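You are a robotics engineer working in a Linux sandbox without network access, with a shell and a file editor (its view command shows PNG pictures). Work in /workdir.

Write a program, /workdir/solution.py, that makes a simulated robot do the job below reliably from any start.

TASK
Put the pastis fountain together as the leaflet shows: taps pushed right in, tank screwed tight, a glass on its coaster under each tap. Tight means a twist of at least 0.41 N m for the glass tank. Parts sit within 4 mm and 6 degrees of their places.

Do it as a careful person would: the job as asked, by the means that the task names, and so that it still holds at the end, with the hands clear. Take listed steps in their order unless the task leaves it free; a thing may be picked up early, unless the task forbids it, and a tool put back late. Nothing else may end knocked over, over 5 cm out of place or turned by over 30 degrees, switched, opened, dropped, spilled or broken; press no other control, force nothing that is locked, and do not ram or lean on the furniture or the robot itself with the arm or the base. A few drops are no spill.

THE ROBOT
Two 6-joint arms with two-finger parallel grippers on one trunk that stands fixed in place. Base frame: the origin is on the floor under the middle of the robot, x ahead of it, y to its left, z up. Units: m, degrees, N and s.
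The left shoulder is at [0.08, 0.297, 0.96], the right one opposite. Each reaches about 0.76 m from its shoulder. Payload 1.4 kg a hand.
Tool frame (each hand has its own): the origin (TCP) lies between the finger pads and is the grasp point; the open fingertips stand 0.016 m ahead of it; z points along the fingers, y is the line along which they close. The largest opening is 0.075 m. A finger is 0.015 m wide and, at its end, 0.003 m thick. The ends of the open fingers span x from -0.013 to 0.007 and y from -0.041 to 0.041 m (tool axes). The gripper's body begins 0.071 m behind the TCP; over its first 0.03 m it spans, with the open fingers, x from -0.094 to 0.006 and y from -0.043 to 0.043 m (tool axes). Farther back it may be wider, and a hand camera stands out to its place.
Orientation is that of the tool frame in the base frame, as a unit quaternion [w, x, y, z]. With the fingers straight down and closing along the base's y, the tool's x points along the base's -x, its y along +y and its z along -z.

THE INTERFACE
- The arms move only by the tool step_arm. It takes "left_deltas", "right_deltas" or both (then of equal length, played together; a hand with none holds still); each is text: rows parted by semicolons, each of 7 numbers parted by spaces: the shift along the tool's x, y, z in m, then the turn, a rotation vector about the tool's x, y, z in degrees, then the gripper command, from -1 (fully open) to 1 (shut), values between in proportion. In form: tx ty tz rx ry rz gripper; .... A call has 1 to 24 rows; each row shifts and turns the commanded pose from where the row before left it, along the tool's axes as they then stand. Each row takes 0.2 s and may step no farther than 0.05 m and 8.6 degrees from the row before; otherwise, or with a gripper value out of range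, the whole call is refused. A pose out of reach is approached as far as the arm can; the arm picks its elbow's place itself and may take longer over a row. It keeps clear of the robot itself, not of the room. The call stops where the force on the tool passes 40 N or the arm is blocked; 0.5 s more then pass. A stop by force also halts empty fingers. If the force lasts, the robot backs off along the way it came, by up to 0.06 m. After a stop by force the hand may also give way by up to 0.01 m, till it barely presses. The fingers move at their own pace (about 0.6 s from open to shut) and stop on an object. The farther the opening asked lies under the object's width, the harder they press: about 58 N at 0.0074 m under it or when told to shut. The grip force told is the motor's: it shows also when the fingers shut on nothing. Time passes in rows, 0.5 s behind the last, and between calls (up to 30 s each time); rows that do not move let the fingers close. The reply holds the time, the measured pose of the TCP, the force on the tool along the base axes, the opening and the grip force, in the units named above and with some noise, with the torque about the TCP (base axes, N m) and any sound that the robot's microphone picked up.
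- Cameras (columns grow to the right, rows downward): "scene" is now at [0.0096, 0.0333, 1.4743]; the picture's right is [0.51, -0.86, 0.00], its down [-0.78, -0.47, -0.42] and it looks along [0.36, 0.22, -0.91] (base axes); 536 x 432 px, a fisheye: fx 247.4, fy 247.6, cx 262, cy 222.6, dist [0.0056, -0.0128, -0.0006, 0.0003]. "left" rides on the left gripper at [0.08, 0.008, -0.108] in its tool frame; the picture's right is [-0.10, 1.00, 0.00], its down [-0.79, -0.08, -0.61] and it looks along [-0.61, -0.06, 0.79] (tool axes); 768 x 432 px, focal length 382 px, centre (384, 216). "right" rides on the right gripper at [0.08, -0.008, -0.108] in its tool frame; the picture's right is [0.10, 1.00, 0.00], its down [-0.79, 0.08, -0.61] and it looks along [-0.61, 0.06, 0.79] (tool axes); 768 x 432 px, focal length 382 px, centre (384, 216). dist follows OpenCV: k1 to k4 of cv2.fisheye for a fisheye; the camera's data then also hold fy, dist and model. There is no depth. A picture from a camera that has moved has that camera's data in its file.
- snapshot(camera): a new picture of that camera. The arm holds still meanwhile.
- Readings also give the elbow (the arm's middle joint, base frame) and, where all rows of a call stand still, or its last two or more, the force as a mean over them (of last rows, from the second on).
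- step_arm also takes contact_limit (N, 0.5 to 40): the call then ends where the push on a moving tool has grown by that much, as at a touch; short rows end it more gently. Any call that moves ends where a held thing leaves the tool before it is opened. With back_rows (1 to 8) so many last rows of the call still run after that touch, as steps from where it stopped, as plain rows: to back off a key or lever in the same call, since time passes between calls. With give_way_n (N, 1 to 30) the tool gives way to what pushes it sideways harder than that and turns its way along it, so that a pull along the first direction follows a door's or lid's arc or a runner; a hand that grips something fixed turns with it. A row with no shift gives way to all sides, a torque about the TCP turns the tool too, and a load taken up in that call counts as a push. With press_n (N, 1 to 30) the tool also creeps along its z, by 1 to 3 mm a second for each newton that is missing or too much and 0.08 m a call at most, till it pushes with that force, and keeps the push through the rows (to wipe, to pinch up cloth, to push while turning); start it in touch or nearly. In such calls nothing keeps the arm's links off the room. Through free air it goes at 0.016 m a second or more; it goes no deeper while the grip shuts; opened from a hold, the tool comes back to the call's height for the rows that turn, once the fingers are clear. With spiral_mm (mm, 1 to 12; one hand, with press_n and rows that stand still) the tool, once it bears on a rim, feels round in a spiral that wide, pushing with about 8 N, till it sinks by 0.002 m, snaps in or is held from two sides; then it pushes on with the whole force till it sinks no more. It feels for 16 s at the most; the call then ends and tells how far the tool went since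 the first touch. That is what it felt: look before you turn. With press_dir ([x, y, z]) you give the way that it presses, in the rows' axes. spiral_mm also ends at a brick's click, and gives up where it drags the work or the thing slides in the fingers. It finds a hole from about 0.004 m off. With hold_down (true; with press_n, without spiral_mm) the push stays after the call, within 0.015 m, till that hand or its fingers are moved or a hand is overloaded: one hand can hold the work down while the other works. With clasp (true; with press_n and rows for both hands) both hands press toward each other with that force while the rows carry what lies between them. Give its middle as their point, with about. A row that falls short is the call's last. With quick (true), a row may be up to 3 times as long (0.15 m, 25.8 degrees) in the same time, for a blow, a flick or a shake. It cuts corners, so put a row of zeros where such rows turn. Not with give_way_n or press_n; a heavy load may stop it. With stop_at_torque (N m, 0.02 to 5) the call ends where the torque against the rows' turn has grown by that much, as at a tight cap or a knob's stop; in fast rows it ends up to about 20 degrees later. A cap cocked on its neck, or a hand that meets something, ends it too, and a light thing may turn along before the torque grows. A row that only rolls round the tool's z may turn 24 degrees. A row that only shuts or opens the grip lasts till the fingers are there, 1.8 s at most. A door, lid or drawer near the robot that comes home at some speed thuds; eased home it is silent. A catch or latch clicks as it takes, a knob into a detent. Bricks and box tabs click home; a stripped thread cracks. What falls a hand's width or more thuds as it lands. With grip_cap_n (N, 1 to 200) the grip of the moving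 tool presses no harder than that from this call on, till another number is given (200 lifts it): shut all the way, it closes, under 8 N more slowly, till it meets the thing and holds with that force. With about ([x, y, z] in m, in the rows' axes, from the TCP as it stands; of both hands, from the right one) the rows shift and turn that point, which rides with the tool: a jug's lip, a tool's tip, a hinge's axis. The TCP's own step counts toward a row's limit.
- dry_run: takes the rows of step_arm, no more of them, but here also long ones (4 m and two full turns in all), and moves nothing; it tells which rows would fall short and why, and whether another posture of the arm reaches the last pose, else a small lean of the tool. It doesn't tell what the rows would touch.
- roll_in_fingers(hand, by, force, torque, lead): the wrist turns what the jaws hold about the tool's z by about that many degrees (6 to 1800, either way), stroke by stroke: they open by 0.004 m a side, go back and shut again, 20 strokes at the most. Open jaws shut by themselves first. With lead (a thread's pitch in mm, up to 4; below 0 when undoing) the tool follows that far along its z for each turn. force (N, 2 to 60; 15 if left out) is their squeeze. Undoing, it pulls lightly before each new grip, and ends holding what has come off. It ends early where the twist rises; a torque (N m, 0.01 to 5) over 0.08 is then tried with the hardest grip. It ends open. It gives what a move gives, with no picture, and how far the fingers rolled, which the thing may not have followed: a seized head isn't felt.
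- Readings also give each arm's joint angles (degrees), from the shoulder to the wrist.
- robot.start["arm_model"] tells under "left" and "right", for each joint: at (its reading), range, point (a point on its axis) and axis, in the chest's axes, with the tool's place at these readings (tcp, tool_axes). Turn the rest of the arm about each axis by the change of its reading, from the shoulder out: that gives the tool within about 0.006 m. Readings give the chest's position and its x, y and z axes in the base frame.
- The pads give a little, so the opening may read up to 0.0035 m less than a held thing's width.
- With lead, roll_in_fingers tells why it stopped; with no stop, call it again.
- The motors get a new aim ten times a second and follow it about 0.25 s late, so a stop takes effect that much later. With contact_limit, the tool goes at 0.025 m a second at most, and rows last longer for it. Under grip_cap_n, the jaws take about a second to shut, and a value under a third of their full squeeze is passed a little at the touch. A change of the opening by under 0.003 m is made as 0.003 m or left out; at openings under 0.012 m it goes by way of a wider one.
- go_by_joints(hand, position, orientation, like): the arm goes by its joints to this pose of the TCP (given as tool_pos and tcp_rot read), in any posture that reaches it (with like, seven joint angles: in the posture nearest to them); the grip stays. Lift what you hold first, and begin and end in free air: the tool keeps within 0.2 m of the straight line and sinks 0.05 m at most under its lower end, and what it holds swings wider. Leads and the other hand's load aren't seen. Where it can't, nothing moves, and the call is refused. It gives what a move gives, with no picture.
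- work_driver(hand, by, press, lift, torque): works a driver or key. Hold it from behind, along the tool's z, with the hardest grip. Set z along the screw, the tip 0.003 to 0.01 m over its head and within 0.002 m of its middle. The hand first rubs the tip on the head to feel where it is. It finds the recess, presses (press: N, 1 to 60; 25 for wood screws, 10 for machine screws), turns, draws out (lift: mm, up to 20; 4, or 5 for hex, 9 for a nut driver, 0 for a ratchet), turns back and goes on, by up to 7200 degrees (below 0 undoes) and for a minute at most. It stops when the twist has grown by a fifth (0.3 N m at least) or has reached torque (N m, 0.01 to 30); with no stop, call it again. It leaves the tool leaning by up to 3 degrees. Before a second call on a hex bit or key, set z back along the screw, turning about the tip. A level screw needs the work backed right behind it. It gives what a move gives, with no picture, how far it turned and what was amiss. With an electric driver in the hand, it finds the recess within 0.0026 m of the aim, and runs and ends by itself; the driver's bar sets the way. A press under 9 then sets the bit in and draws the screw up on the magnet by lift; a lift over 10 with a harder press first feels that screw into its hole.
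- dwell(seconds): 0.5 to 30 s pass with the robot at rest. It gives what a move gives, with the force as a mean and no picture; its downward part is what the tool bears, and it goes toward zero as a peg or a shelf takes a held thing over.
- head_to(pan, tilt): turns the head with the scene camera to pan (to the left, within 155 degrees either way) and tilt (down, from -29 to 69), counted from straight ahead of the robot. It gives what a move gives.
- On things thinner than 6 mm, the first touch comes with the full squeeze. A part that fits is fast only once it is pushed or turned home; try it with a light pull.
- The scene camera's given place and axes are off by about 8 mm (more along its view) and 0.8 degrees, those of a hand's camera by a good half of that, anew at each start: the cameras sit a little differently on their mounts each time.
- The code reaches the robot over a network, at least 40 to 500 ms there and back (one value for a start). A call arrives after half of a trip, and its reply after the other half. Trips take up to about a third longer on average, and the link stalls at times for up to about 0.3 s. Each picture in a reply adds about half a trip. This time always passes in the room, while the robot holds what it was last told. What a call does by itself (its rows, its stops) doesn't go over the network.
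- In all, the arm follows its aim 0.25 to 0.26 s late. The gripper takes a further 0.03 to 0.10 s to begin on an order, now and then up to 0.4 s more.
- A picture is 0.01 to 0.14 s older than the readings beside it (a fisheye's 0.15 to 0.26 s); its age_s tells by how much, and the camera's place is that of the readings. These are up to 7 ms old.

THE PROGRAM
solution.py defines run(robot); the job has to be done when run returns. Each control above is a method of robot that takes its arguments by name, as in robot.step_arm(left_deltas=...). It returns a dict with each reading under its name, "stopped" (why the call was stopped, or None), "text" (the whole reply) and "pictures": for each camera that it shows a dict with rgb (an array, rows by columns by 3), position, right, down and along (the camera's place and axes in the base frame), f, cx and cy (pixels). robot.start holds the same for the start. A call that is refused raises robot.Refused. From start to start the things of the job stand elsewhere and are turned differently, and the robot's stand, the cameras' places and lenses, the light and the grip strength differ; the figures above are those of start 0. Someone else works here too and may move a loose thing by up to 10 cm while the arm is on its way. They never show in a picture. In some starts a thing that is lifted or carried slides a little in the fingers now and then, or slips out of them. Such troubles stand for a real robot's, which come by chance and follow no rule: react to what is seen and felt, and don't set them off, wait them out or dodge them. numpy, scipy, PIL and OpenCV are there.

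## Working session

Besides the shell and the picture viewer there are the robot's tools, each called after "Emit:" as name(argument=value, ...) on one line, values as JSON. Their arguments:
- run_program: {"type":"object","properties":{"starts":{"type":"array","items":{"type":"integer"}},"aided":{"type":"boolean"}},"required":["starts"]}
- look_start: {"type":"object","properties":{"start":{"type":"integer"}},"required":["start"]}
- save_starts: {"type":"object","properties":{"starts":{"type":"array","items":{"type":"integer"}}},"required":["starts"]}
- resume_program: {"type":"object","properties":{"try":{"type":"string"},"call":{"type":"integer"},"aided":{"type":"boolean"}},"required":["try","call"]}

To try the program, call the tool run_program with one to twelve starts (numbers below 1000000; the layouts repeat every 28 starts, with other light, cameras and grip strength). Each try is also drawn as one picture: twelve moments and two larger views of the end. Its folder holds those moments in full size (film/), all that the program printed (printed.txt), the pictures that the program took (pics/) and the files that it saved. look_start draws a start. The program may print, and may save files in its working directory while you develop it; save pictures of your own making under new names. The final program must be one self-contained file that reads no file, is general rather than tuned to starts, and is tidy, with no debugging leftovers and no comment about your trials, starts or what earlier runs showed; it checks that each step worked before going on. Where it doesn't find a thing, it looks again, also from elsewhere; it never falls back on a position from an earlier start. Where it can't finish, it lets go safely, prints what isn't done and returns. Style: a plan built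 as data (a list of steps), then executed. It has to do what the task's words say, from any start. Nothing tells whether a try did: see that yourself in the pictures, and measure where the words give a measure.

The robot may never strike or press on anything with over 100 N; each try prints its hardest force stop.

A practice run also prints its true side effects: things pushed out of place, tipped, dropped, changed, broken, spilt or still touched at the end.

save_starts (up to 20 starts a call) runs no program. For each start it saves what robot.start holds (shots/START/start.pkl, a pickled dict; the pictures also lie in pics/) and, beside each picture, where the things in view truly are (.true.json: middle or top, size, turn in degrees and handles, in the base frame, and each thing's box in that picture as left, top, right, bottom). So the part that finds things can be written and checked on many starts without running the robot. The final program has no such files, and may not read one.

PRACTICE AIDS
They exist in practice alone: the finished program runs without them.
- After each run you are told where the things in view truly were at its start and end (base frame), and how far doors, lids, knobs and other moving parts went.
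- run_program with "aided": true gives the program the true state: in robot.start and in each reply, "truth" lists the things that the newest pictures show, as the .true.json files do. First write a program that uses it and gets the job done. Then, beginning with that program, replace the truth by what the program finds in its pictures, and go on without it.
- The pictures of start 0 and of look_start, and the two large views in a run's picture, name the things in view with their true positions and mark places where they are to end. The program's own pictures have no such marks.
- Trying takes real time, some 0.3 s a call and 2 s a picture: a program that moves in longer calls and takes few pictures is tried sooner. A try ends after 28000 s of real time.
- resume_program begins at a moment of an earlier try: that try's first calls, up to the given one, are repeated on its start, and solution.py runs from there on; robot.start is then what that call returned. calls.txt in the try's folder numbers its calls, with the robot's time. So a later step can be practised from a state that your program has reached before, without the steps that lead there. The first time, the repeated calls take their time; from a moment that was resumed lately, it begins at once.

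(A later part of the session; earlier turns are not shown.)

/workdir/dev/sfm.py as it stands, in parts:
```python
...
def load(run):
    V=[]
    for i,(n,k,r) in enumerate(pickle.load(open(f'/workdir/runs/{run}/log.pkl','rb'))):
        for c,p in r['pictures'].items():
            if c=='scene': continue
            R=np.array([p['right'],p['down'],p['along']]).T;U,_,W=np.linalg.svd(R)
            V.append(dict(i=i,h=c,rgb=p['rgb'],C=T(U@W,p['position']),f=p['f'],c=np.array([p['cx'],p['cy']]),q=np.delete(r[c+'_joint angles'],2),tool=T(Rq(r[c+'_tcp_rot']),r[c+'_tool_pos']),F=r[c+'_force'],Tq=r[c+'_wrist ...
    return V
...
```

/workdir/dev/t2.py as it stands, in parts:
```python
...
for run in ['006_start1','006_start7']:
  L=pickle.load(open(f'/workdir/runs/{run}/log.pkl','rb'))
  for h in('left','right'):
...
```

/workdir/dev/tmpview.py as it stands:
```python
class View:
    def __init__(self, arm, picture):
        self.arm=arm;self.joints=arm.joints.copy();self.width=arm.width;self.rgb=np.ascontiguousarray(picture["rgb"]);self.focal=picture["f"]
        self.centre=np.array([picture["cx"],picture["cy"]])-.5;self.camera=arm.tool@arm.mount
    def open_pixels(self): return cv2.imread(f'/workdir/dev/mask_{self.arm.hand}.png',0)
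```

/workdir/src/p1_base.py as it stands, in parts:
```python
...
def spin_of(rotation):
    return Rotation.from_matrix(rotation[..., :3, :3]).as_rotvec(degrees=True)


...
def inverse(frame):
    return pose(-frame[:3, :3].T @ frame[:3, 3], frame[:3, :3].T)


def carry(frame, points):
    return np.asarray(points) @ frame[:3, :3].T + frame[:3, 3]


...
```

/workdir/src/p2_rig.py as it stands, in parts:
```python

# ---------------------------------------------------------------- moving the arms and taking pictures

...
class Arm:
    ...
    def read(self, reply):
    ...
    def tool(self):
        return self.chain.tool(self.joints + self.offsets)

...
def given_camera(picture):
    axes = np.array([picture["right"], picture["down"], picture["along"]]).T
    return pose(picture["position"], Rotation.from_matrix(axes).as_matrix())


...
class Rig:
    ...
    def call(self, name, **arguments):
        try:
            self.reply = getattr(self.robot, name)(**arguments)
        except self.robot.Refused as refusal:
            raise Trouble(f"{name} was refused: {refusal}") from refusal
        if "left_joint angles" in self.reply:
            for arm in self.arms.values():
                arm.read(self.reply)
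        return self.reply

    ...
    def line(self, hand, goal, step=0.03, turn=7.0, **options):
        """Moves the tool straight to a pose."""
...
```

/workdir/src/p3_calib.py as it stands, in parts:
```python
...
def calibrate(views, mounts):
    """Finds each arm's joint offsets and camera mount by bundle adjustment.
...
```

Emit:
run_program(starts=[0,23,14])

```text
start 0: the program ran to its end; ended at 175 s after 141 calls; force stops 0; side effects: none; picture: runs/008_start0/film.png
truly, at the start (base frame, m): fountain foot middle [0.497, 0.157, 0.811], turned -63.0 degrees; blue coaster middle [0.436, 0.332, 0.749], turned -89.0 degrees; blue coaster middle [0.459, -0.039, 0.749], turned 127.0 degrees; pastis glass middle [0.535, 0.341, 0.779], turned -89.0 degrees; pastis glass middle [0.543, -0.023, 0.779], turned -89.0 degrees; tap block middle [0.511, 0.451, 0.762], turned -11.0 degrees; little tap middle [0.445, -0.128, 0.771], turned -89.0 degrees; little tap middle [0.525, -0.126, 0.771], turned -89.0 degrees; rubber seal middle [0.432, 0.517, 0.754], turned -89.0 degrees; ice sieve middle [0.593, -0.142, 0.763], turned -18.0 degrees; fountain lid middle [0.554, -0.256, 0.763], turned 66.0 degrees; glass tank middle [0.536, 0.57, 0.792], turned 116.0 degrees; yellow parts board middle [0.554, 0.16, 0.749], turned -89.0 degrees
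truly, at the end (base frame, m): fountain foot middle [0.497, 0.157, 0.811], turned -63.0 degrees; blue coaster middle [0.436, 0.332, 0.749], turned -89.0 degrees; blue coaster middle [0.459, -0.039, 0.749], turned 127.0 degrees; pastis glass middle [0.535, 0.341, 0.779], turned -89.0 degrees; pastis glass middle [0.543, -0.023, 0.779], turned -89.0 degrees; tap block middle [0.511, 0.451, 0.762], turned -11.0 degrees; little tap middle [0.445, -0.128, 0.771], turned -89.0 degrees; little tap middle [0.525, -0.126, 0.771], turned -89.0 degrees; rubber seal middle [0.432, 0.517, 0.754], turned -89.0 degrees; ice sieve middle [0.593, -0.142, 0.763], turned -18.0 degrees; fountain lid middle [0.554, -0.256, 0.763], turned 66.0 degrees; glass tank middle [0.536, 0.57, 0.792], turned 116.0 degrees; yellow parts board middle [0.554, 0.16, 0.749], turned -89.0 degrees
q [-0.12  0.27 -0.25  0.26 -0.23 -0.06] sag [-0.17  0.25 -0.13  0.13 -0.23 -0.22] None
right lee 51 err [-0.6  -0.01 -0.7 ] q [ 0.17 -0.2   0.13 -0.38  0.37  0.57] sag [-0.03  0.08 -0.02 -0.17  0.06  0.24] None
right lee 13 err [-0.71  0.49 -0.28] q [-0.09  0.29 -0.4   0.27 -0.07 -0.42] sag [-0.1   0.32 -0.34  0.04  0.   -0.1 ] None
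right lee 17 err [ 3.12  0.71 -0.29] q [-0.17 -0.36  0.47  0.29 -0.2   0.07] sag [-0.24  0.03  0.04  0.28 -0.15 -0.04] None
right lee 12 err [-1.97 -1.   -1.91] q [-0.03 -0.13 -0.29 -0.19 -0.21 -0.23] sag [-0.26 -0.07 -0.19  0.12 -0.32 -0.23] None
right lee 54 err [-0.24 -1.79 -0.8 ] q [ 0.23  0.04 -0.2   0.06  0.17  0.1 ] sag [-0.07 -0.04 -0.35  0.17 -0.18 -0.15] None
right lee 30 err [ 0.49  0.58 -3.2 ] q [ 0.08 -0.26 -0.3   0.48  0.32  0.29] sag [-0.01 -0.25 -0.59  0.55  0.07  0.07] None
right lee 10 err [-0.5  -0.33  4.14] q [-0.07  0.52  0.2  -0.37 -0.19 -0.24] sag [-0.07  0.17 -0.42  0.25 -0.08 -0.12] None
right lee 22 err [-0.12 -0.62  1.38] q [ 0.13  0.44 -0.45  0.27  0.25  0.18] sag [ 0.04  0.52 -0.78  0.47  0.12  0.02] None
right lee 29 err [-0.36  2.1   0.81] q [-0.38 -0.14  0.29 -0.12  0.01 -0.01] sag [-0.27  0.41 -0.55  0.37  0.13  0.01] None
right lee 18 err [ 0.49 -1.83 -0.  ] q [ 0.06 -0.27  0.36 -0.25 -0.47  0.11] sag [-0.22  0.19 -0.26  0.17 -0.25  0.09] None
0.05
0.025
0.0
0.0751
right lee 19 err [-0.71  0.69 -0.87] q [ 0.18 -0.12 -0.1  -0.14  0.27  0.  ] sag [-0.07  0.09 -0.34  0.06 -0.03  0.1 ] None
[0.16 0.2  0.6  0.54 0.13 0.3  0.82 0.77 0.8  0.09 0.2  0.24 0.15 0.23 0.62 0.54 0.14 0.32 1.02 1.23 1.21 0.11 0.21 0.25] 10.099753379821777
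[-0.    0.69 -0.69  0.11 -1.68 -1.85] [ 3.19 -0.82 -3.12] [0.07 0.24 0.11]
[-1.12  0.39 -0.52  1.74 -0.73  4.85] [-0.07  1.73 -2.61] [0.31 0.04 0.07]
left lee 33 err [-0.48  1.1   0.94] q [ 0.02  0.17 -0.03 -0.14 -0.3  -0.13] sag [-0.15  0.1  -0.1  -0.   -0.14 -0.04] None
right lee 15 err [ 0.19  0.38 -0.4 ] q [-0.21  0.04 -0.11  0.26 -0.34 -0.44] sag [-0.24  0.13 -0.42  0.27 -0.3  -0.25] None
left lee 26 err [2.66 0.45 0.62] q [ 0.29 -0.23  0.47 -0.01  0.08  0.14] sag [ 0.07 -0.08  0.28 -0.01 -0.07  0.07] None
left lee 16 err [-2.99  1.79 -0.95] q [-0.01  0.01 -0.31 -0.47  0.09 -0.13] sag [ 0.07 -0.07  0.03 -0.38 -0.   -0.03] None
left lee 14 err [ 1.42 -1.23  1.54] q [-0.16 -0.17  0.66 -0.22 -0.32 -0.11] sag [-0.07 -0.21  0.56 -0.56 -0.26 -0.12] None
left lee 40 err [-1.44  1.63 -1.12] q [ 0.15  0.41 -0.52 -0.07  0.34 -0.27] sag [ 0.05  0.11  0.14 -0.61  0.02 -0.34] None

start 23: the program ran to its end; ended at 171 s after 141 calls; force stops 0; side effects: none; picture: runs/008_start23/film.png
truly, at the start (base frame, m): fountain foot middle [0.502, 0.025, 0.811], turned -90.0 degrees; blue coaster middle [0.38, 0.102, 0.749], turned -75.0 degrees; blue coaster middle [0.345, -0.056, 0.747], turned 171.0 degrees; pastis glass middle [0.544, 0.202, 0.779], turned 41.0 degrees; pastis glass middle [0.502, -0.157, 0.779], turned -90.0 degrees; tap block middle [0.462, 0.462, 0.762], turned -78.0 degrees; little tap middle [0.402, -0.26, 0.771], turned -90.0 degrees; little tap middle [0.482, -0.26, 0.771], turned -90.0 degrees; rubber seal middle [0.402, 0.385, 0.754], turned -90.0 degrees; ice sieve middle [0.542, -0.383, 0.763], turned -36.0 degrees; fountain lid middle [0.425, -0.178, 0.763], turned 73.0 degrees; glass tank middle [0.507, 0.335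, 0.792], turned -90.0 degrees; yellow parts board middle [0.517, 0.025, 0.749], turned -90.0 degrees
truly, at the end (base frame, m): fountain foot middle [0.502, 0.025, 0.811], turned -90.0 degrees; blue coaster middle [0.38, 0.102, 0.749], turned -75.0 degrees; blue coaster middle [0.345, -0.056, 0.747], turned 171.0 degrees; pastis glass middle [0.544, 0.202, 0.779], turned 41.0 degrees; pastis glass middle [0.502, -0.157, 0.779], turned -90.0 degrees; tap block middle [0.462, 0.462, 0.762], turned -78.0 degrees; little tap middle [0.402, -0.26, 0.771], turned -90.0 degrees; little tap middle [0.482, -0.26, 0.771], turned -90.0 degrees; rubber seal middle [0.402, 0.385, 0.754], turned -90.0 degrees; ice sieve middle [0.542, -0.383, 0.763], turned -36.0 degrees; fountain lid middle [0.425, -0.178, 0.763], turned 73.0 degrees; glass tank middle [0.507, 0.335, 0.792], turned -90.0 degrees; yellow parts board middle [0.517, 0.025, 0.749], turned -90.0 degrees; pastis fountain leaflet middle [0.823, -0.028, 0.863], turned -94.0 degrees
05  0.32 -0.77  0.09 -0.24 -0.08] sag [-0.09 -0.1   0.11  0.12 -0.13 -0.22] None
right lee 51 err [-0.7  -0.01 -1.32] q [ 0.23  0.05 -0.33  0.12  0.44  0.43] sag [ 0.1  -0.07 -0.15  0.21  0.22  0.12] None
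right lee 13 err [-0.94 -0.72  0.62] q [-0.04  0.1  -0.03 -0.22 -0.36 -0.25] sag [ 0.07  0.01 -0.17  0.04 -0.07 -0.08] None
right lee 17 err [ 2.32 -0.02 -0.01] q [ 0.06 -0.23  0.33  0.27  0.12  0.34] sag [ 0.11 -0.17  0.09  0.25  0.03  0.19] None
right lee 12 err [-1.89 -0.3  -1.8 ] q [ 0.05 -0.06 -0.32 -0.1   0.19 -0.16] sag [ 0.15 -0.21 -0.17  0.17  0.18  0.06] None
right lee 54 err [0.3  0.09 2.21] q [-0.11 -0.09  0.67 -0.62 -0.34 -0.02] sag [ 0.06 -0.29  0.37 -0.33 -0.09  0.04] None
right lee 30 err [ 0.27 -0.88 -1.  ] q [ 0.25  0.11 -0.34  0.32  0.38  0.17] sag [ 0.26 -0.2   0.09 -0.07  0.21  0.18] None
right lee 10 err [-0.47  0.3   1.08] q [-0.1   0.47 -0.41  0.33 -0.08 -0.16] sag [ 0.18  0.17 -0.24  0.2   0.14  0.05] None
right lee 23 err [-0.98  2.13  1.29] q [-0.34  0.29 -0.22  0.26 -0.18 -0.04] sag [-0.09  0.4  -0.42  0.41  0.    0.01] None
right lee 30 err [-1.19 -0.88  0.46] q [-0.08 -0.02  0.2  -0.52 -0.13  0.25] sag [-0.15  0.38 -0.25 -0.01 -0.1   0.22] None
right lee 18 err [ 1.5  -0.19 -0.9 ] q [ 0.1  -0.08 -0.04  0.41  0.09 -0.21] sag [-0.07  0.32 -0.29  0.32 -0.03  0.05] None
0.0499
0.0249
0.0
0.0751
right lee 19 err [ 1.3   0.25 -2.88] q [-0.09 -0.89  0.24 -0.12  0.24 -0.01] sag [-0.14 -0.39 -0.1   0.23  0.16  0.04] None
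[0.12 0.16 0.48 0.44 0.12 0.3  0.75 0.68 0.75 0.08 0.19 0.24 0.13 0.18 0.51 0.46 0.12 0.31 0.75 0.89 0.75 0.09 0.2  0.24] 10.924759149551392
[ 2.49  0.25 -0.65 -2.01 -0.03 -2.32] [0.49 4.21 1.45] [ 0.51 -0.13 -0.1 ]
[-3.45  0.26  0.98  2.5  -2.51 -5.05] [-3.94  1.61 12.53] [ 0.38 -0.43 -0.27]
left lee 31 err [-0.68 -0.98  1.48] q [-0.04  0.07  0.24 -0.35  0.26 -0.03] sag [ 0.03  0.12 -0.04 -0.25  0.3   0.09] None
right lee 15 err [-1.62 -1.58  0.59] q [ 0.14  0.46 -0.3  -0.08 -0.19 -0.09] sag [-0.03 -0.02 -0.34  0.16  0.01 -0.03] None
left lee 24 err [ 1.64  1.49 -1.92] q [ 0.2  -0.34  0.05  0.13 -0.26  0.03] sag [ 0.2  -0.15  0.   -0.15  0.1   0.11] None
left lee 14 err [-0.02  0.77 -1.83] q [-0.02 -0.19 -0.2   0.11 -0.25  0.05] sag [ 0.18 -0.3  -0.15 -0.06 -0.1   0.15] None
left lee 12 err [ 0.12 -3.79  2.44] q [-0.3  -0.02  0.69 -0.19  0.41  0.09] sag [-0.06 -0.32  0.39 -0.21  0.23  0.22] None
left lee 40 err [-0.28  2.74 -2.33] q [ 0.23 -0.   -0.42  0.14 -0.08 -0.19] sag [ 0.13 -0.32  0.06 -0.1   0.17  0.07] None

start 14: the program ran to its end; ended at 181 s after 141 calls; force stops 0; side effects: none; picture: runs/008_start14/film.png
truly, at the start (base frame, m): fountain foot middle [0.578, 0.033, 0.811], turned 18.0 degrees; blue coaster middle [0.419, 0.188, 0.749], turned 151.0 degrees; blue coaster middle [0.389, -0.095, 0.749], turned 52.0 degrees; pastis glass middle [0.506, -0.133, 0.779], turned -44.0 degrees; tap block middle [0.436, 0.36, 0.762], turned -148.0 degrees; little tap middle [0.433, -0.218, 0.771], turned -90.0 degrees; little tap middle [0.513, -0.219, 0.771], turned -90.0 degrees; rubber seal middle [0.437, 0.427, 0.754], turned -90.0 degrees; ice sieve middle [0.468, -0.346, 0.763], turned -16.0 degrees; fountain lid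 middle [0.584, -0.237, 0.763], turned -66.0 degrees; glass tank middle [0.542, 0.376, 0.792], turned -90.0 degrees; yellow parts board middle [0.55, 0.066, 0.749], turned -90.0 degrees
truly, at the end (base frame, m): fountain foot middle [0.578, 0.033, 0.811], turned 18.0 degrees; blue coaster middle [0.419, 0.188, 0.749], turned 151.0 degrees; blue coaster middle [0.389, -0.095, 0.749], turned 52.0 degrees; pastis glass middle [0.536, 0.248, 0.779], turned -90.0 degrees; pastis glass middle [0.506, -0.133, 0.779], turned -44.0 degrees; tap block middle [0.436, 0.36, 0.762], turned -148.0 degrees; little tap middle [0.433, -0.218, 0.771], turned -90.0 degrees; little tap middle [0.513, -0.219, 0.771], turned -90.0 degrees; rubber seal middle [0.437, 0.427, 0.754], turned -90.0 degrees; ice sieve middle [0.468, -0.346, 0.763], turned -16.0 degrees; fountain lid middle [0.584, -0.237, 0.763], turned -66.0 degrees; glass tank middle [0.542, 0.376, 0.792], turned -90.0 degrees; yellow parts board middle [0.55, 0.066, 0.749], turned -90.0 degrees
 q [ 0.02 -0.03 -0.09  0.05 -0.05 -0.06] sag [-0.05 -0.05  0.25 -0.34 -0.14 -0.01] None
right lee 51 err [ 0.39  0.07 -0.37] q [ 0.03  0.04 -0.21  0.31  0.17  0.16] sag [-0.02 -0.02  0.09 -0.09 -0.    0.12] None
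right lee 13 err [-0.99 -0.9  -0.32] q [ 0.12  0.12 -0.26  0.03 -0.18 -0.32] sag [ 0.07  0.08 -0.12 -0.07 -0.14 -0.14] None
right lee 17 err [0.5  0.58 0.49] q [-0.12  0.26 -0.25  0.4  -0.07  0.16] sag [-0.03  0.28 -0.32  0.25 -0.2  -0.01] None
right lee 12 err [-2.07 -0.73 -2.88] q [ 0.13 -0.19 -0.36 -0.19  0.32  0.27] sag [ 0.07  0.13 -0.6   0.1   0.05  0.21] None
right lee 54 err [0.09 1.78 1.01] q [-0.1  -0.1   0.39 -0.3   0.28 -0.  ] sag [-0.    0.05 -0.29 -0.14  0.28  0.21] None
right lee 30 err [0.77 0.7  0.51] q [-0.16 -0.19  0.32 -0.12 -0.4  -0.3 ] sag [-0.13 -0.11 -0.03 -0.24 -0.04 -0.04] None
right lee 10 err [-0.68 -1.32  1.91] q [ 0.13  0.73 -0.66  0.29  0.12  0.16] sag [-0.03  0.48 -0.56 -0.    0.05  0.1 ] None
right lee 22 err [1.98 1.9  0.81] q [-0.13 -0.14  0.35  0.33 -0.17 -0.01] sag [-0.13  0.37 -0.28  0.26 -0.08  0.08] None
right lee 29 err [-0.1  -0.61 -0.71] q [ 0.24 -0.25  0.16 -0.27  0.31  0.19] sag [ 0.07  0.17 -0.15  0.04  0.17  0.24] None
right lee 18 err [-0.89  1.39  0.18] q [-0.29  0.33 -0.42  0.21 -0.2  -0.29] sag [-0.17  0.43 -0.48  0.21  0.01  0.01] None
0.0499
0.0251
0.0
0.075
right lee 19 err [ 0.4  -1.21  0.28] q [-0.02 -0.69  0.76 -0.55 -0.24 -0.11] sag [-0.19 -0.12  0.13 -0.22 -0.18 -0.08] None
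[0.13 0.16 0.53 0.49 0.12 0.3  0.79 0.8  0.68 0.08 0.2  0.24 0.12 0.18 0.56 0.5  0.13 0.31 0.8  0.97 0.84 0.09 0.2  0.24] 10.568281650543213
[-1.96  0.73  0.06  4.07 -1.43 -0.35] [-3.15  0.31 -3.84] [ 0.04 -0.22 -0.08]
[ 1.2   0.62 -0.37  0.45 -0.82 -1.06] [ 3.63 -0.6  -4.26] [-0.1  -0.01 -0.12]
left lee 37 err [-1.7  -0.2   1.25] q [-0.04  0.48 -0.44  0.05  0.06 -0.13] sag [-0.01  0.32 -0.44  0.22  0.17 -0.14] None
right lee 13 err [-0.2  -1.63  0.03] q [ 0.2   0.23 -0.21  0.04 -0.15  0.18] sag [-0.03  0.07 -0.04 -0.19 -0.3   0.07] None
left lee 30 err [-1.81  0.61 -3.1 ] q [ 0.03 -0.67  0.23 -0.6   0.24  0.14] sag [ 0.02 -0.22 -0.25 -0.25  0.37 -0.02] None
left lee 20 err [ 1.66 -0.52  1.67] q [ 0.03  0.18  0.14  0.22 -0.15 -0.03] sag [ 0.04 -0.07 -0.14 -0.07  0.25 -0.05] None
left lee 18 err [-0.53 -0.49  2.18] q [-0.15  0.39 -0.07 -0.02 -0.08  0.1 ] sag [-0.09  0.24 -0.2  -0.09  0.18  0.03] None
left lee 41 err [ 0.06  0.66 -1.63] q [-0.   -0.25 -0.16  0.29 -0.29 -0.27] sag [-0.09  0.04 -0.32  0.14 -0.05 -0.18] None
```

```bash
cd /workdir; cat > dev/plot.py <<'E'
import cv2,numpy as np
def panel(series,xr,yr,title='',size=(380,300),line=False):
    W,H=size;im=np.full((H,W,3),255,np.uint8);f=lambda x,y:(int((x-xr[0])/(xr[1]-xr[0])*W),int(H-(y-yr[0])/(yr[1]-yr[0])*H))
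    cv2.line(im,f(xr[0],0),f(xr[1],0),(170,)*3);cv2.line(im,f(0,yr[0]),f(0,yr[1]),(170,)*3)
    for (x,y),c in zip(series,[(0,0,220),(200,0,0),(0,150,0),(0,140,200),(150,0,150),(0,0,0)]*3):
        P=[f(a,b) for a,b in zip(x,y) if np.isfinite(a+b)]
        for p in P: cv2.circle(im,p,2,c,-1)
        if line: cv2.polylines(im,[np.array(P)],False,c)
    cv2.putText(im,f'{title} x{xr[0]:.3g}..{xr[1]:.3g} y{yr[0]:.3g}..{yr[1]:.3g}',(3,12),0,.4,(0,0,0));cv2.rectangle(im,(0,0),(W-1,H-1),(0,0,0));return im
def sheet(ims,cols,out='/workdir/dev/a.png'):
    ims=list(ims)
    while len(ims)%cols: ims.append(np.zeros_like(ims[0]))
    cv2.imwrite(out,np.vstack([np.hstack(ims[i:i+cols]) for i in range(0,len(ims),cols)]))
E
python3 - <<'E'
import sys;sys.path.insert(0,'dev')
from plot import *
Ds=[np.load(f'runs/008_start{s}/small.npy') for s in(0,23,14)]
D=np.vstack(Ds)
sheet([panel([(D[D[:,0]==n,7+j],D[D[:,0]==n,13+j]) for n in(1,3)],(-1.1,1.1),(-.8,.8),f'j{j} moved vs asked') for j in range(6)],3)
E
```

```text
(no output)
```

View /workdir/dev/a.png

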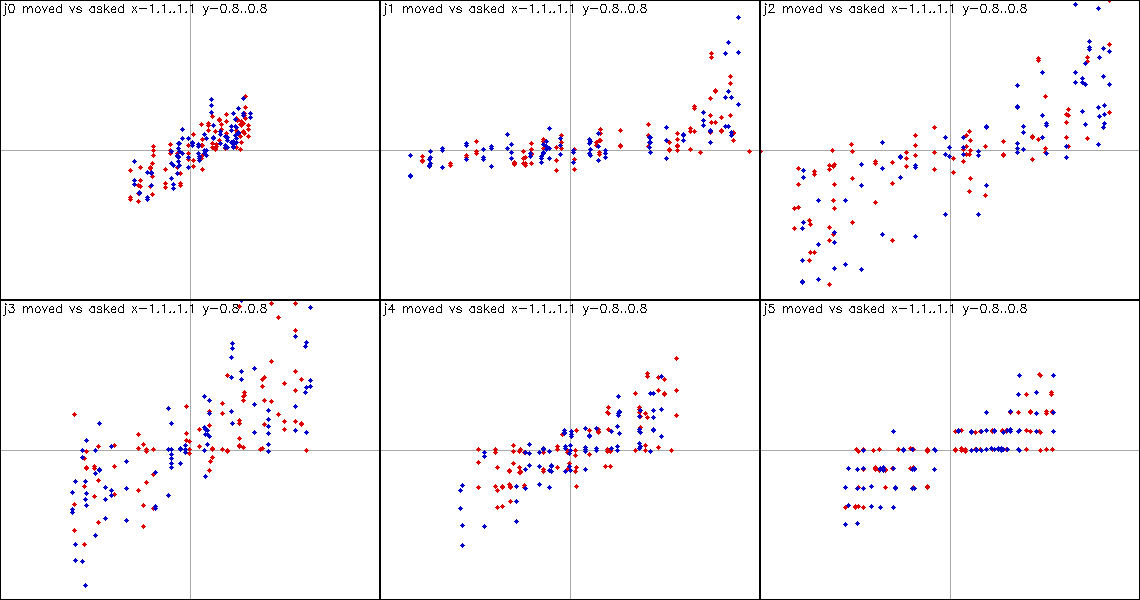

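```bash
cd /workdir; python3 - <<'E'
import sys;sys.path.insert(0,'dev')
from plot import *
np.set_printoptions(precision=2,suppress=True,linewidth=170)
Ds=[np.load(f'runs/008_start{s}/small.npy') for s in(0,23,14)]
D=np.vstack(Ds)
X=np.c_[D[:,7:13],D[:,1:7],np.ones(len(D))];R=[]
for j in range(6):
    c=np.linalg.lstsq(X,D[:,13+j],rcond=None)[0];R.append(D[:,13+j]-X@c);print(j,c[:6],c[6:12],'res %.3f'%R[-1].std())
print(np.corrcoef(R))
ims=[]
for j in range(6):
    d=Ds[1];q=np.cumsum(d[:,13+j]);u=q+d[:,19+j]
    ims.append(panel([(np.arange(40),u[:40]),(np.arange(40),q[:40])],(0,40),(-2,2),f'j{j}',line=True,size=(500,330)))
sheet(ims,3)
E
```

```text
0 [ 0.54  0.01  0.01 -0.01 -0.02  0.02] [-0.24 -0.    0.01  0.    0.06 -0.02] res 0.063
1 [-0.04  0.16  0.   -0.03  0.03  0.05] [-0.16  0.01  0.07  0.03  0.03  0.05] res 0.092
2 [-0.11  0.08  0.49  0.04 -0.08 -0.08] [-0.06 -0.07 -0.16  0.11 -0.05 -0.15] res 0.227
3 [ 0.09 -0.07 -0.07  0.49  0.04  0.02] [-0.03  0.04  0.12 -0.14  0.04  0.16] res 0.171
4 [ 0.04 -0.   -0.01 -0.03  0.39 -0.01] [ 0.12  0.    0.01  0.02 -0.09  0.06] res 0.099
5 [ 0.02  0.   -0.03 -0.02  0.02  0.34] [-0.01 -0.   -0.02  0.04  0.01 -0.02] res 0.088
[[ 1.    0.11  0.03 -0.07  0.53  0.16]
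 [ 0.11  1.   -0.23  0.18  0.11  0.05]
 [ 0.03 -0.23  1.   -0.71 -0.03 -0.09]
 [-0.07  0.18 -0.71  1.   -0.01  0.02]
 [ 0.53  0.11 -0.03 -0.01  1.    0.08]
 [ 0.16  0.05 -0.09  0.02  0.08  1.  ]]
```

View /workdir/dev/a.png

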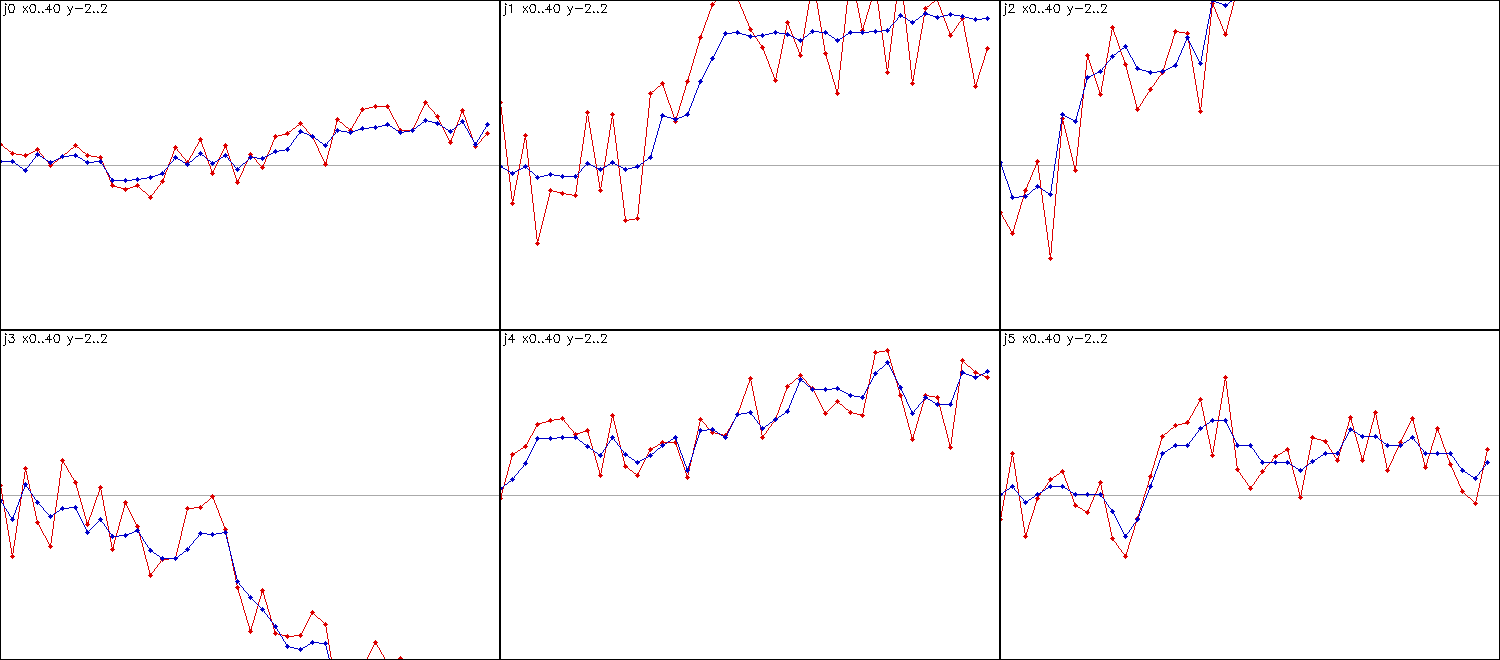

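```bash
cd /workdir; cat > dev/env.py <<'E'
import sys,glob,pickle,os,time;sys.path.insert(0,'/workdir/dev')
for _f in sorted(glob.glob('/workdir/src/p*.py')): exec(compile(open(_f).read(),_f,'exec'))
if 'View' not in globals(): exec(open('/workdir/dev/tmpview.py').read())
np.set_printoptions(precision=2,suppress=True,linewidth=170)
from plot import panel,sheet
def load(run):
    L=pickle.load(open(f'/workdir/runs/{run}/log.pkl','rb'));arms={h:Arm(h,L[0][2]) for h in HANDS};V=[];tr=None
    for i,(n,k,r) in enumerate(L):
        if 'left_joint angles' in r:
            for a in arms.values(): a.read(r)
        for h,p in r['pictures'].items():
            if h in HANDS and i:
                v=View(arms[h],p);v.index=i;v.truth=r.get('truth');v.other=(arms[OTHER[h]].joints.copy(),arms[OTHER[h]].width);v.given=given_camera(p);V.append(v)
    return L,arms,V
def recam(V):
    for v in V: v.camera=v.arm.chain.tool(v.joints+v.arm.offsets)@v.arm.mount
def grid(im,x0,y0,w,h,s,step=20):
    o=cv2.resize(im[y0:y0+h,x0:x0+w],None,fx=s,fy=s,interpolation=cv2.INTER_CUBIC)
    for x in range(-(-x0//step)*step,x0+w,step):
        X=int((x-x0+.5)*s);cv2.line(o,(X,0),(X,6),(0,255,255));cv2.putText(o,str(x),(X-10,18),0,.35,(0,255,255))
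        for y in range(-(-y0//step)*step,y0+h,step): cv2.circle(o,(X,int((y-y0+.5)*s)),1,(0,255,255),-1)
    for y in range(-(-y0//step)*step,y0+h,step): cv2.putText(o,str(y),(0,int((y-y0+.5)*s)+4),0,.35,(0,255,255))
    return o
E
python3 - <<'E'
exec(open('/workdir/dev/env.py').read())
L,arms,V=load('008_start0')
print([(v.index,v.arm.hand[0],v.width) for v in V])
g=lambda im:(255*(im[...,::-1]/255.)**.6).astype(np.uint8)
sheet([grid(g(V[i].rgb),0,150,768,282,2) for i in (15,13,14)],1)
sheet([g(v.rgb)[::-1,::-1] for v in V[-4:]],2,'/workdir/dev/b.png')
E
```

```text
[(3, 'l', 0.0751), (5, 'l', 0.0751), (7, 'l', 0.0751), (9, 'l', 0.0751), (11, 'l', 0.0751), (13, 'l', 0.0751), (15, 'l', 0.0751), (17, 'l', 0.0751), (19, 'l', 0.0751), (21, 'l', 0.0751), (23, 'l', 0.0751), (25, 'l', 0.0751), (28, 'l', 0.05), (30, 'l', 0.025), (32, 'l', 0.0), (34, 'l', 0.0747), (37, 'r', 0.0751), (39, 'r', 0.0751), (41, 'r', 0.0751), (43, 'r', 0.0751), (45, 'r', 0.0751), (47, 'r', 0.0751), (49, 'r', 0.0751), (51, 'r', 0.0751), (53, 'r', 0.0751), (55, 'r', 0.0751), (57, 'r', 0.0751), (59, 'r', 0.0751), (62, 'r', 0.05), (64, 'r', 0.025), (66, 'r', 0.0), (68, 'r', 0.0751), (133, 'r', 0.0751), (135, 'r', 0.0751), (137, 'r', 0.0751), (139, 'r', 0.0751)]
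```

View /workdir/dev/a.png

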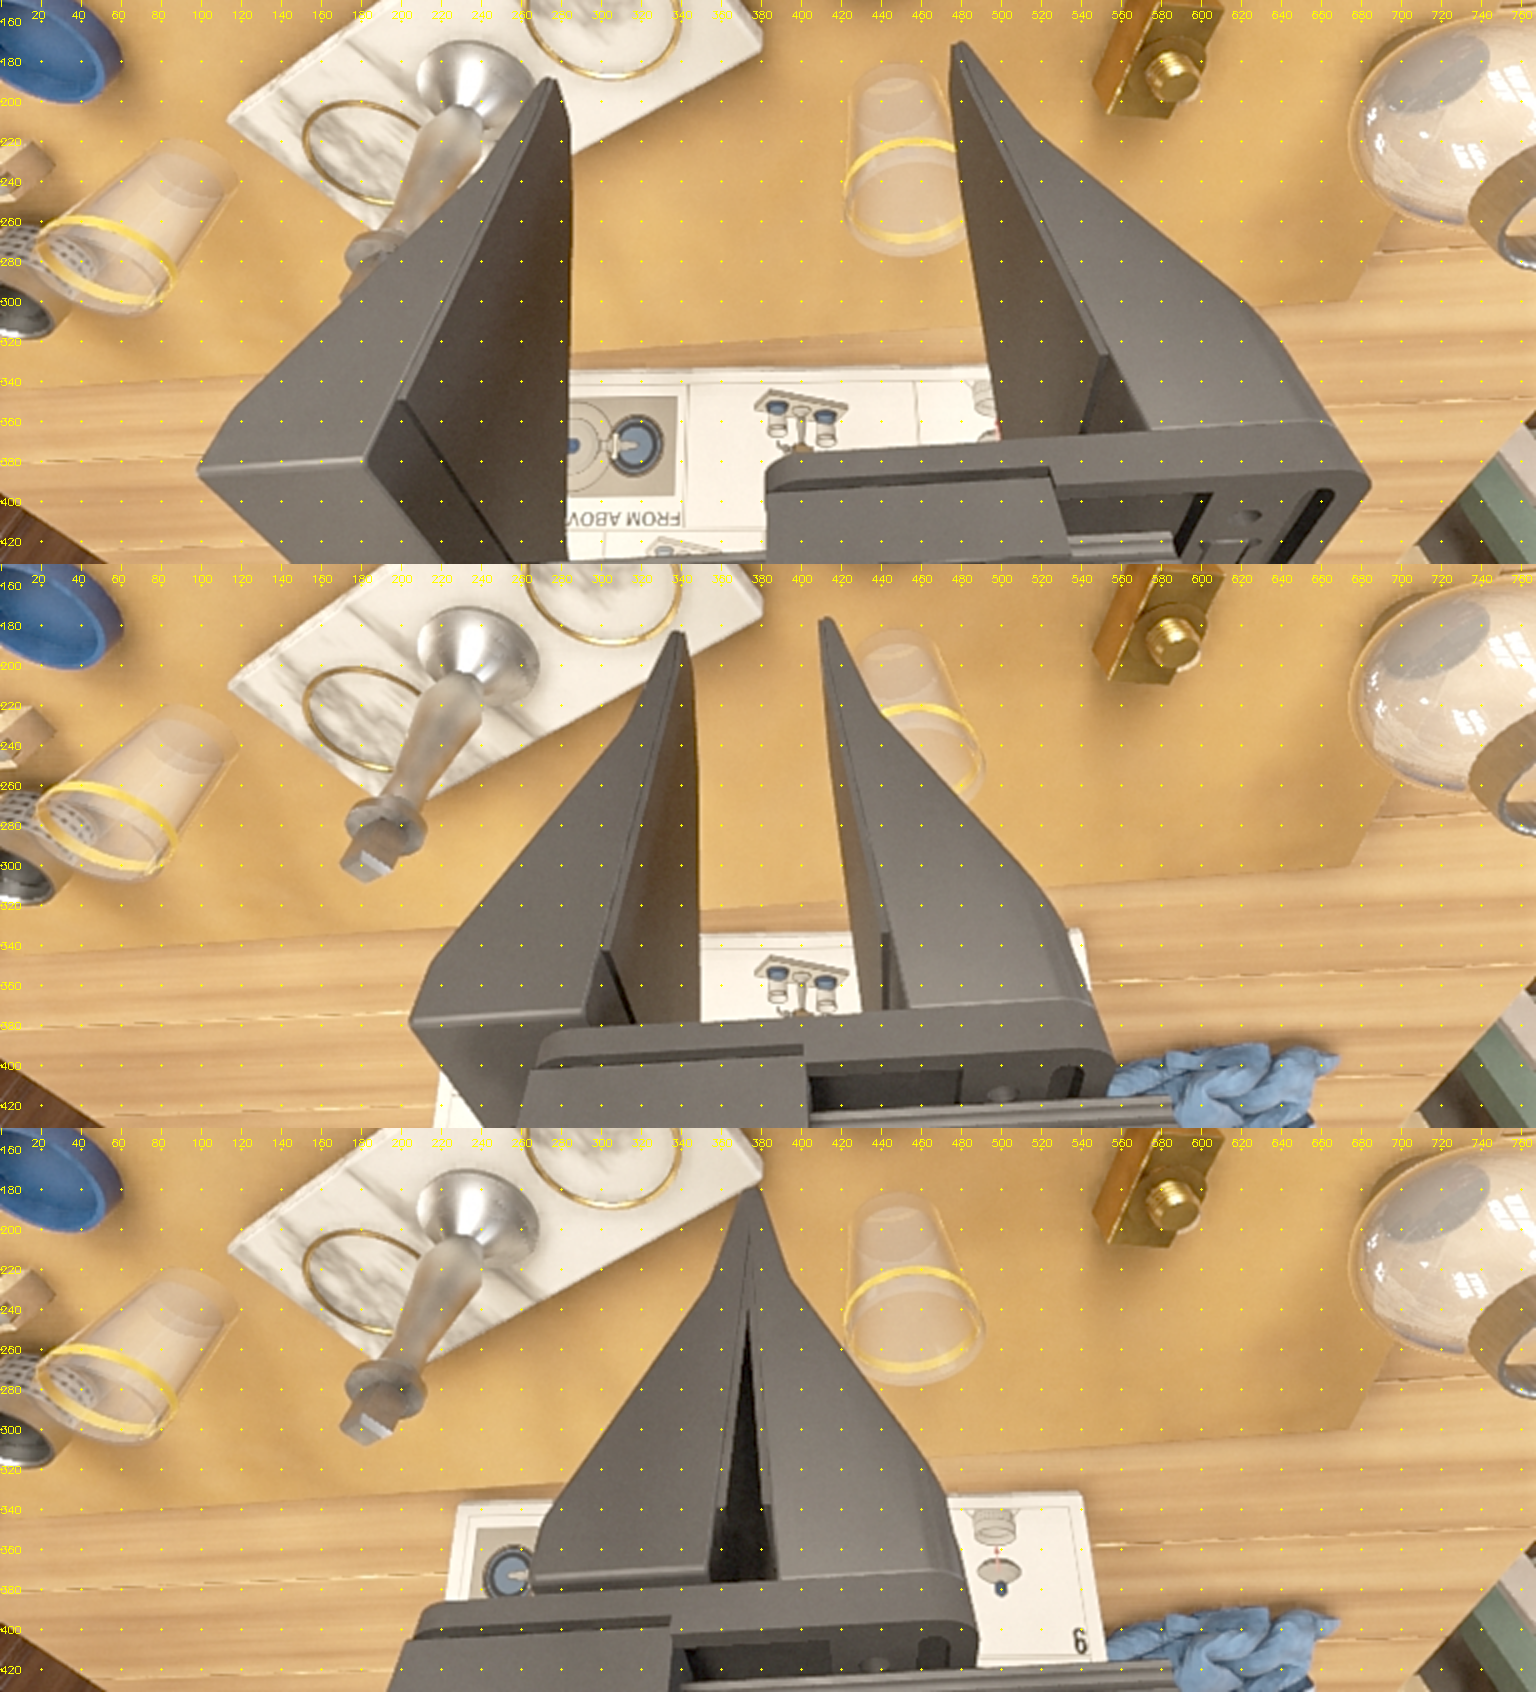

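View /workdir/dev/b.png

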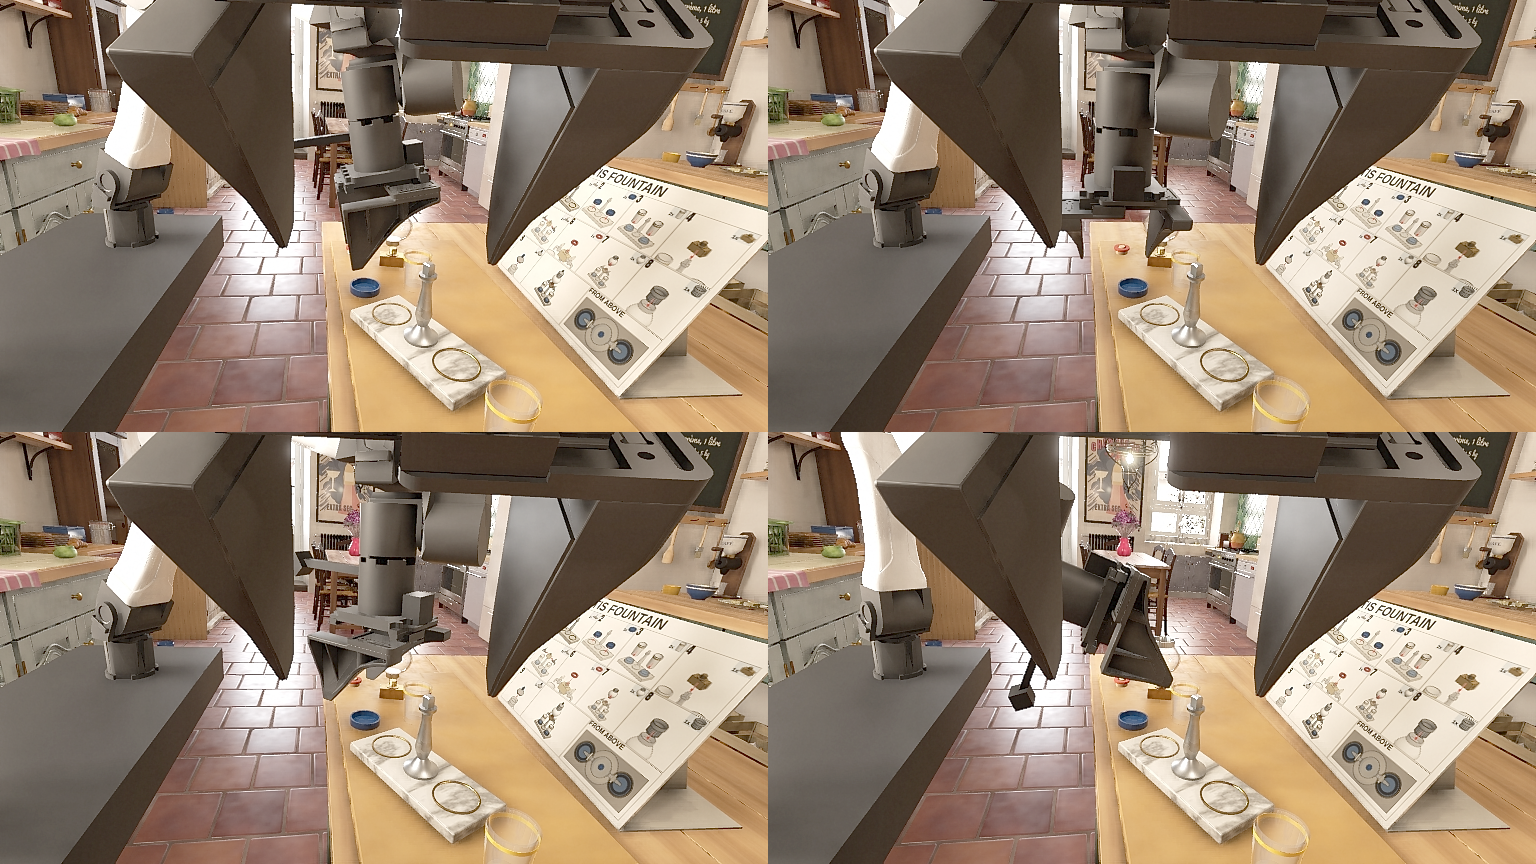

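```bash
cd /workdir; cat > dev/cal_cache.py <<'E'
exec(open('/workdir/dev/env.py').read())
for run in sys.argv[1:]:
    L,arms,V=load(run);S=V[:12]+V[16:28]
    pr=(np.zeros(6),np.diag(np.array([.003,.003,.005,.3,.3,.3])**-2))
    calibrate(S,{h:pr for h in HANDS})
    pickle.dump({h:(a.offsets,a.mount,a.given_mount) for h,a in arms.items()},open(f'/workdir/runs/{run}/cal.pkl','wb'))
E
python3 dev/cal_cache.py 008_start0 008_start23 008_start14; cat >> dev/env.py <<'E'
def loadcal(run,cal=None):
    L,arms,V=load(run)
    for h,c in pickle.load(open(f'/workdir/runs/{cal or run}/cal.pkl','rb')).items(): arms[h].offsets,arms[h].mount=c[:2]
    recam(V);return L,arms,V
E
python3 - <<'E'
exec(open('/workdir/dev/env.py').read())
from scipy.optimize import least_squares
L,arms,V=loadcal('008_start0');M=inverse(arms['left'].mount);v=V[0]
W=[.0747,.025,0]
P={-1:dict(tipin=[(276,189),(341,184),(374,180)],tipout=[(269,190),(335,184),(368,180)],bend=[(240,234),(317,226),(355,224)],mid=[(115,355),(214,351),(270,347)],base=[(99,386),(204,379),(264,377)],inbase=[(183,379),(291,373),(354,370)],pad=[(200,349),(304,342),(359,339)]),
1:dict(tipin=[(475,171),(410,177),(375,180)],tipout=[(481,170),(415,177),(381,180)],bend=[(516,213),(441,222),(395,224)],mid=[(621,300),(515,310),(455,312)],base=[(662,359),(540,368),(480,372)],rail=[(685,391),(558,400),(488,404)],railend=[(385,385),(270,392),(212,393)],pad=[(550,326),(441,334),(381,338)])}
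for s in P:
  for k,px in P[s].items():
    def r(x):
        X=carry(M,x/1000+np.array([[0,s*w/2,0] for w in W]));return (X[:,:2]/X[:,2:]*v.focal+v.centre-px).ravel()
    o=least_squares(r,np.zeros(3));print(s,k,o.x,abs(o.fun).max().round(1))
# inner far edge on plane y=-w/2
def onplane(px,y):
    C=arms['left'].mount;d=C[:3,:3]@np.r_[(np.array(px)-v.centre)/v.focal,1];return (C[:3,3]+d*(y-C[1,3])/d[1])*1000
for px in[(284,212),(285,250),(285,290),(283,425)]: print(onplane(px,-.03735),onplane(px,-.0395))
for px in[(474,192),(481,250),(488,290),(499,365)]: print(onplane(px,.03735),onplane(px,.0395))
for px in[(346,207),(349,280),(350,375)]: print(onplane(px,-.0125),onplane(px,-.0145))
print([ (c[2][:3,3]*1000,spin_of(c[2])) for r in('0','23','14') for c in pickle.load(open(f'runs/008_start{r}/cal.pkl','rb')).values()])
E
```

```text
-1 tipin [ 5.94 -0.02 11.54] 0.7
-1 tipout [ 7.03 -2.03  9.96] 1.0
-1 bend [  7.46  -5.34 -15.4 ] 1.1
-1 mid [  6.88 -23.39 -57.74] 2.1
-1 base [  6.69 -23.09 -64.93] 2.5
-1 inbase [  7.67  -3.32 -65.07] 3.1
-1 pad [  7.57  -2.27 -57.57] 0.6
1 tipin [ 5.19  0.52 13.36] 1.2
1 tipout [ 5.26  2.63 13.16] 1.1
1 bend [  6.16   7.89 -15.23] 3.8
1 mid [  8.61  20.82 -52.55] 3.4
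1 base [  4.9   23.73 -65.27] 1.8
1 rail [  4.94  24.36 -72.11] 3.4
1 railend [  5.33 -33.81 -67.53] 1.1
1 pad [  7.84   3.3  -57.61] 2.8
[ -5.53 -37.35  12.07] [ -9.48 -39.5   17.54]
[-15.89 -37.35   1.04] [-20.31 -39.5    6.01]
[-25.49 -37.35 -11.03] [-30.35 -39.5   -6.6 ]
[-52.62 -37.35 -48.58] [-58.69 -39.5  -45.85]
[-2.7  37.35 11.37] [-9.47 39.5  20.98]
[-16.89  37.35  -5.79] [-24.78  39.5    2.45]
[-23.16  37.35 -19.55] [-31.55  39.5  -12.41]
[-36.26  37.35 -40.22] [-45.7   39.5  -34.72]
[ -5.78 -12.5   12.48] [-13.48 -14.5   23.14]
[-23.77 -12.5   -9.75] [-33.05 -14.5   -1.04]
[-39.35 -12.5  -39.09] [-49.99 -14.5  -32.94]
[(array([  79.99,    6.93, -107.32]), array([-28.43, -31.38,  91.66])), (array([  80.06,   -7.45, -106.33]), array([-30.54, -27.69,  80.97])), (array([  79.32,    8.62, -107.71]), array([-28.46, -31.34,  91.77])), (array([  79.47,   -8.04, -106.28]), array([-30.58, -27.65,  81.08])), (array([  79.55,    8.25, -107.63]), array([-28.45, -31.35,  91.74])), (array([  79.68,   -8.08, -107.14]), array([-30.56, -27.66,  80.97]))]
```

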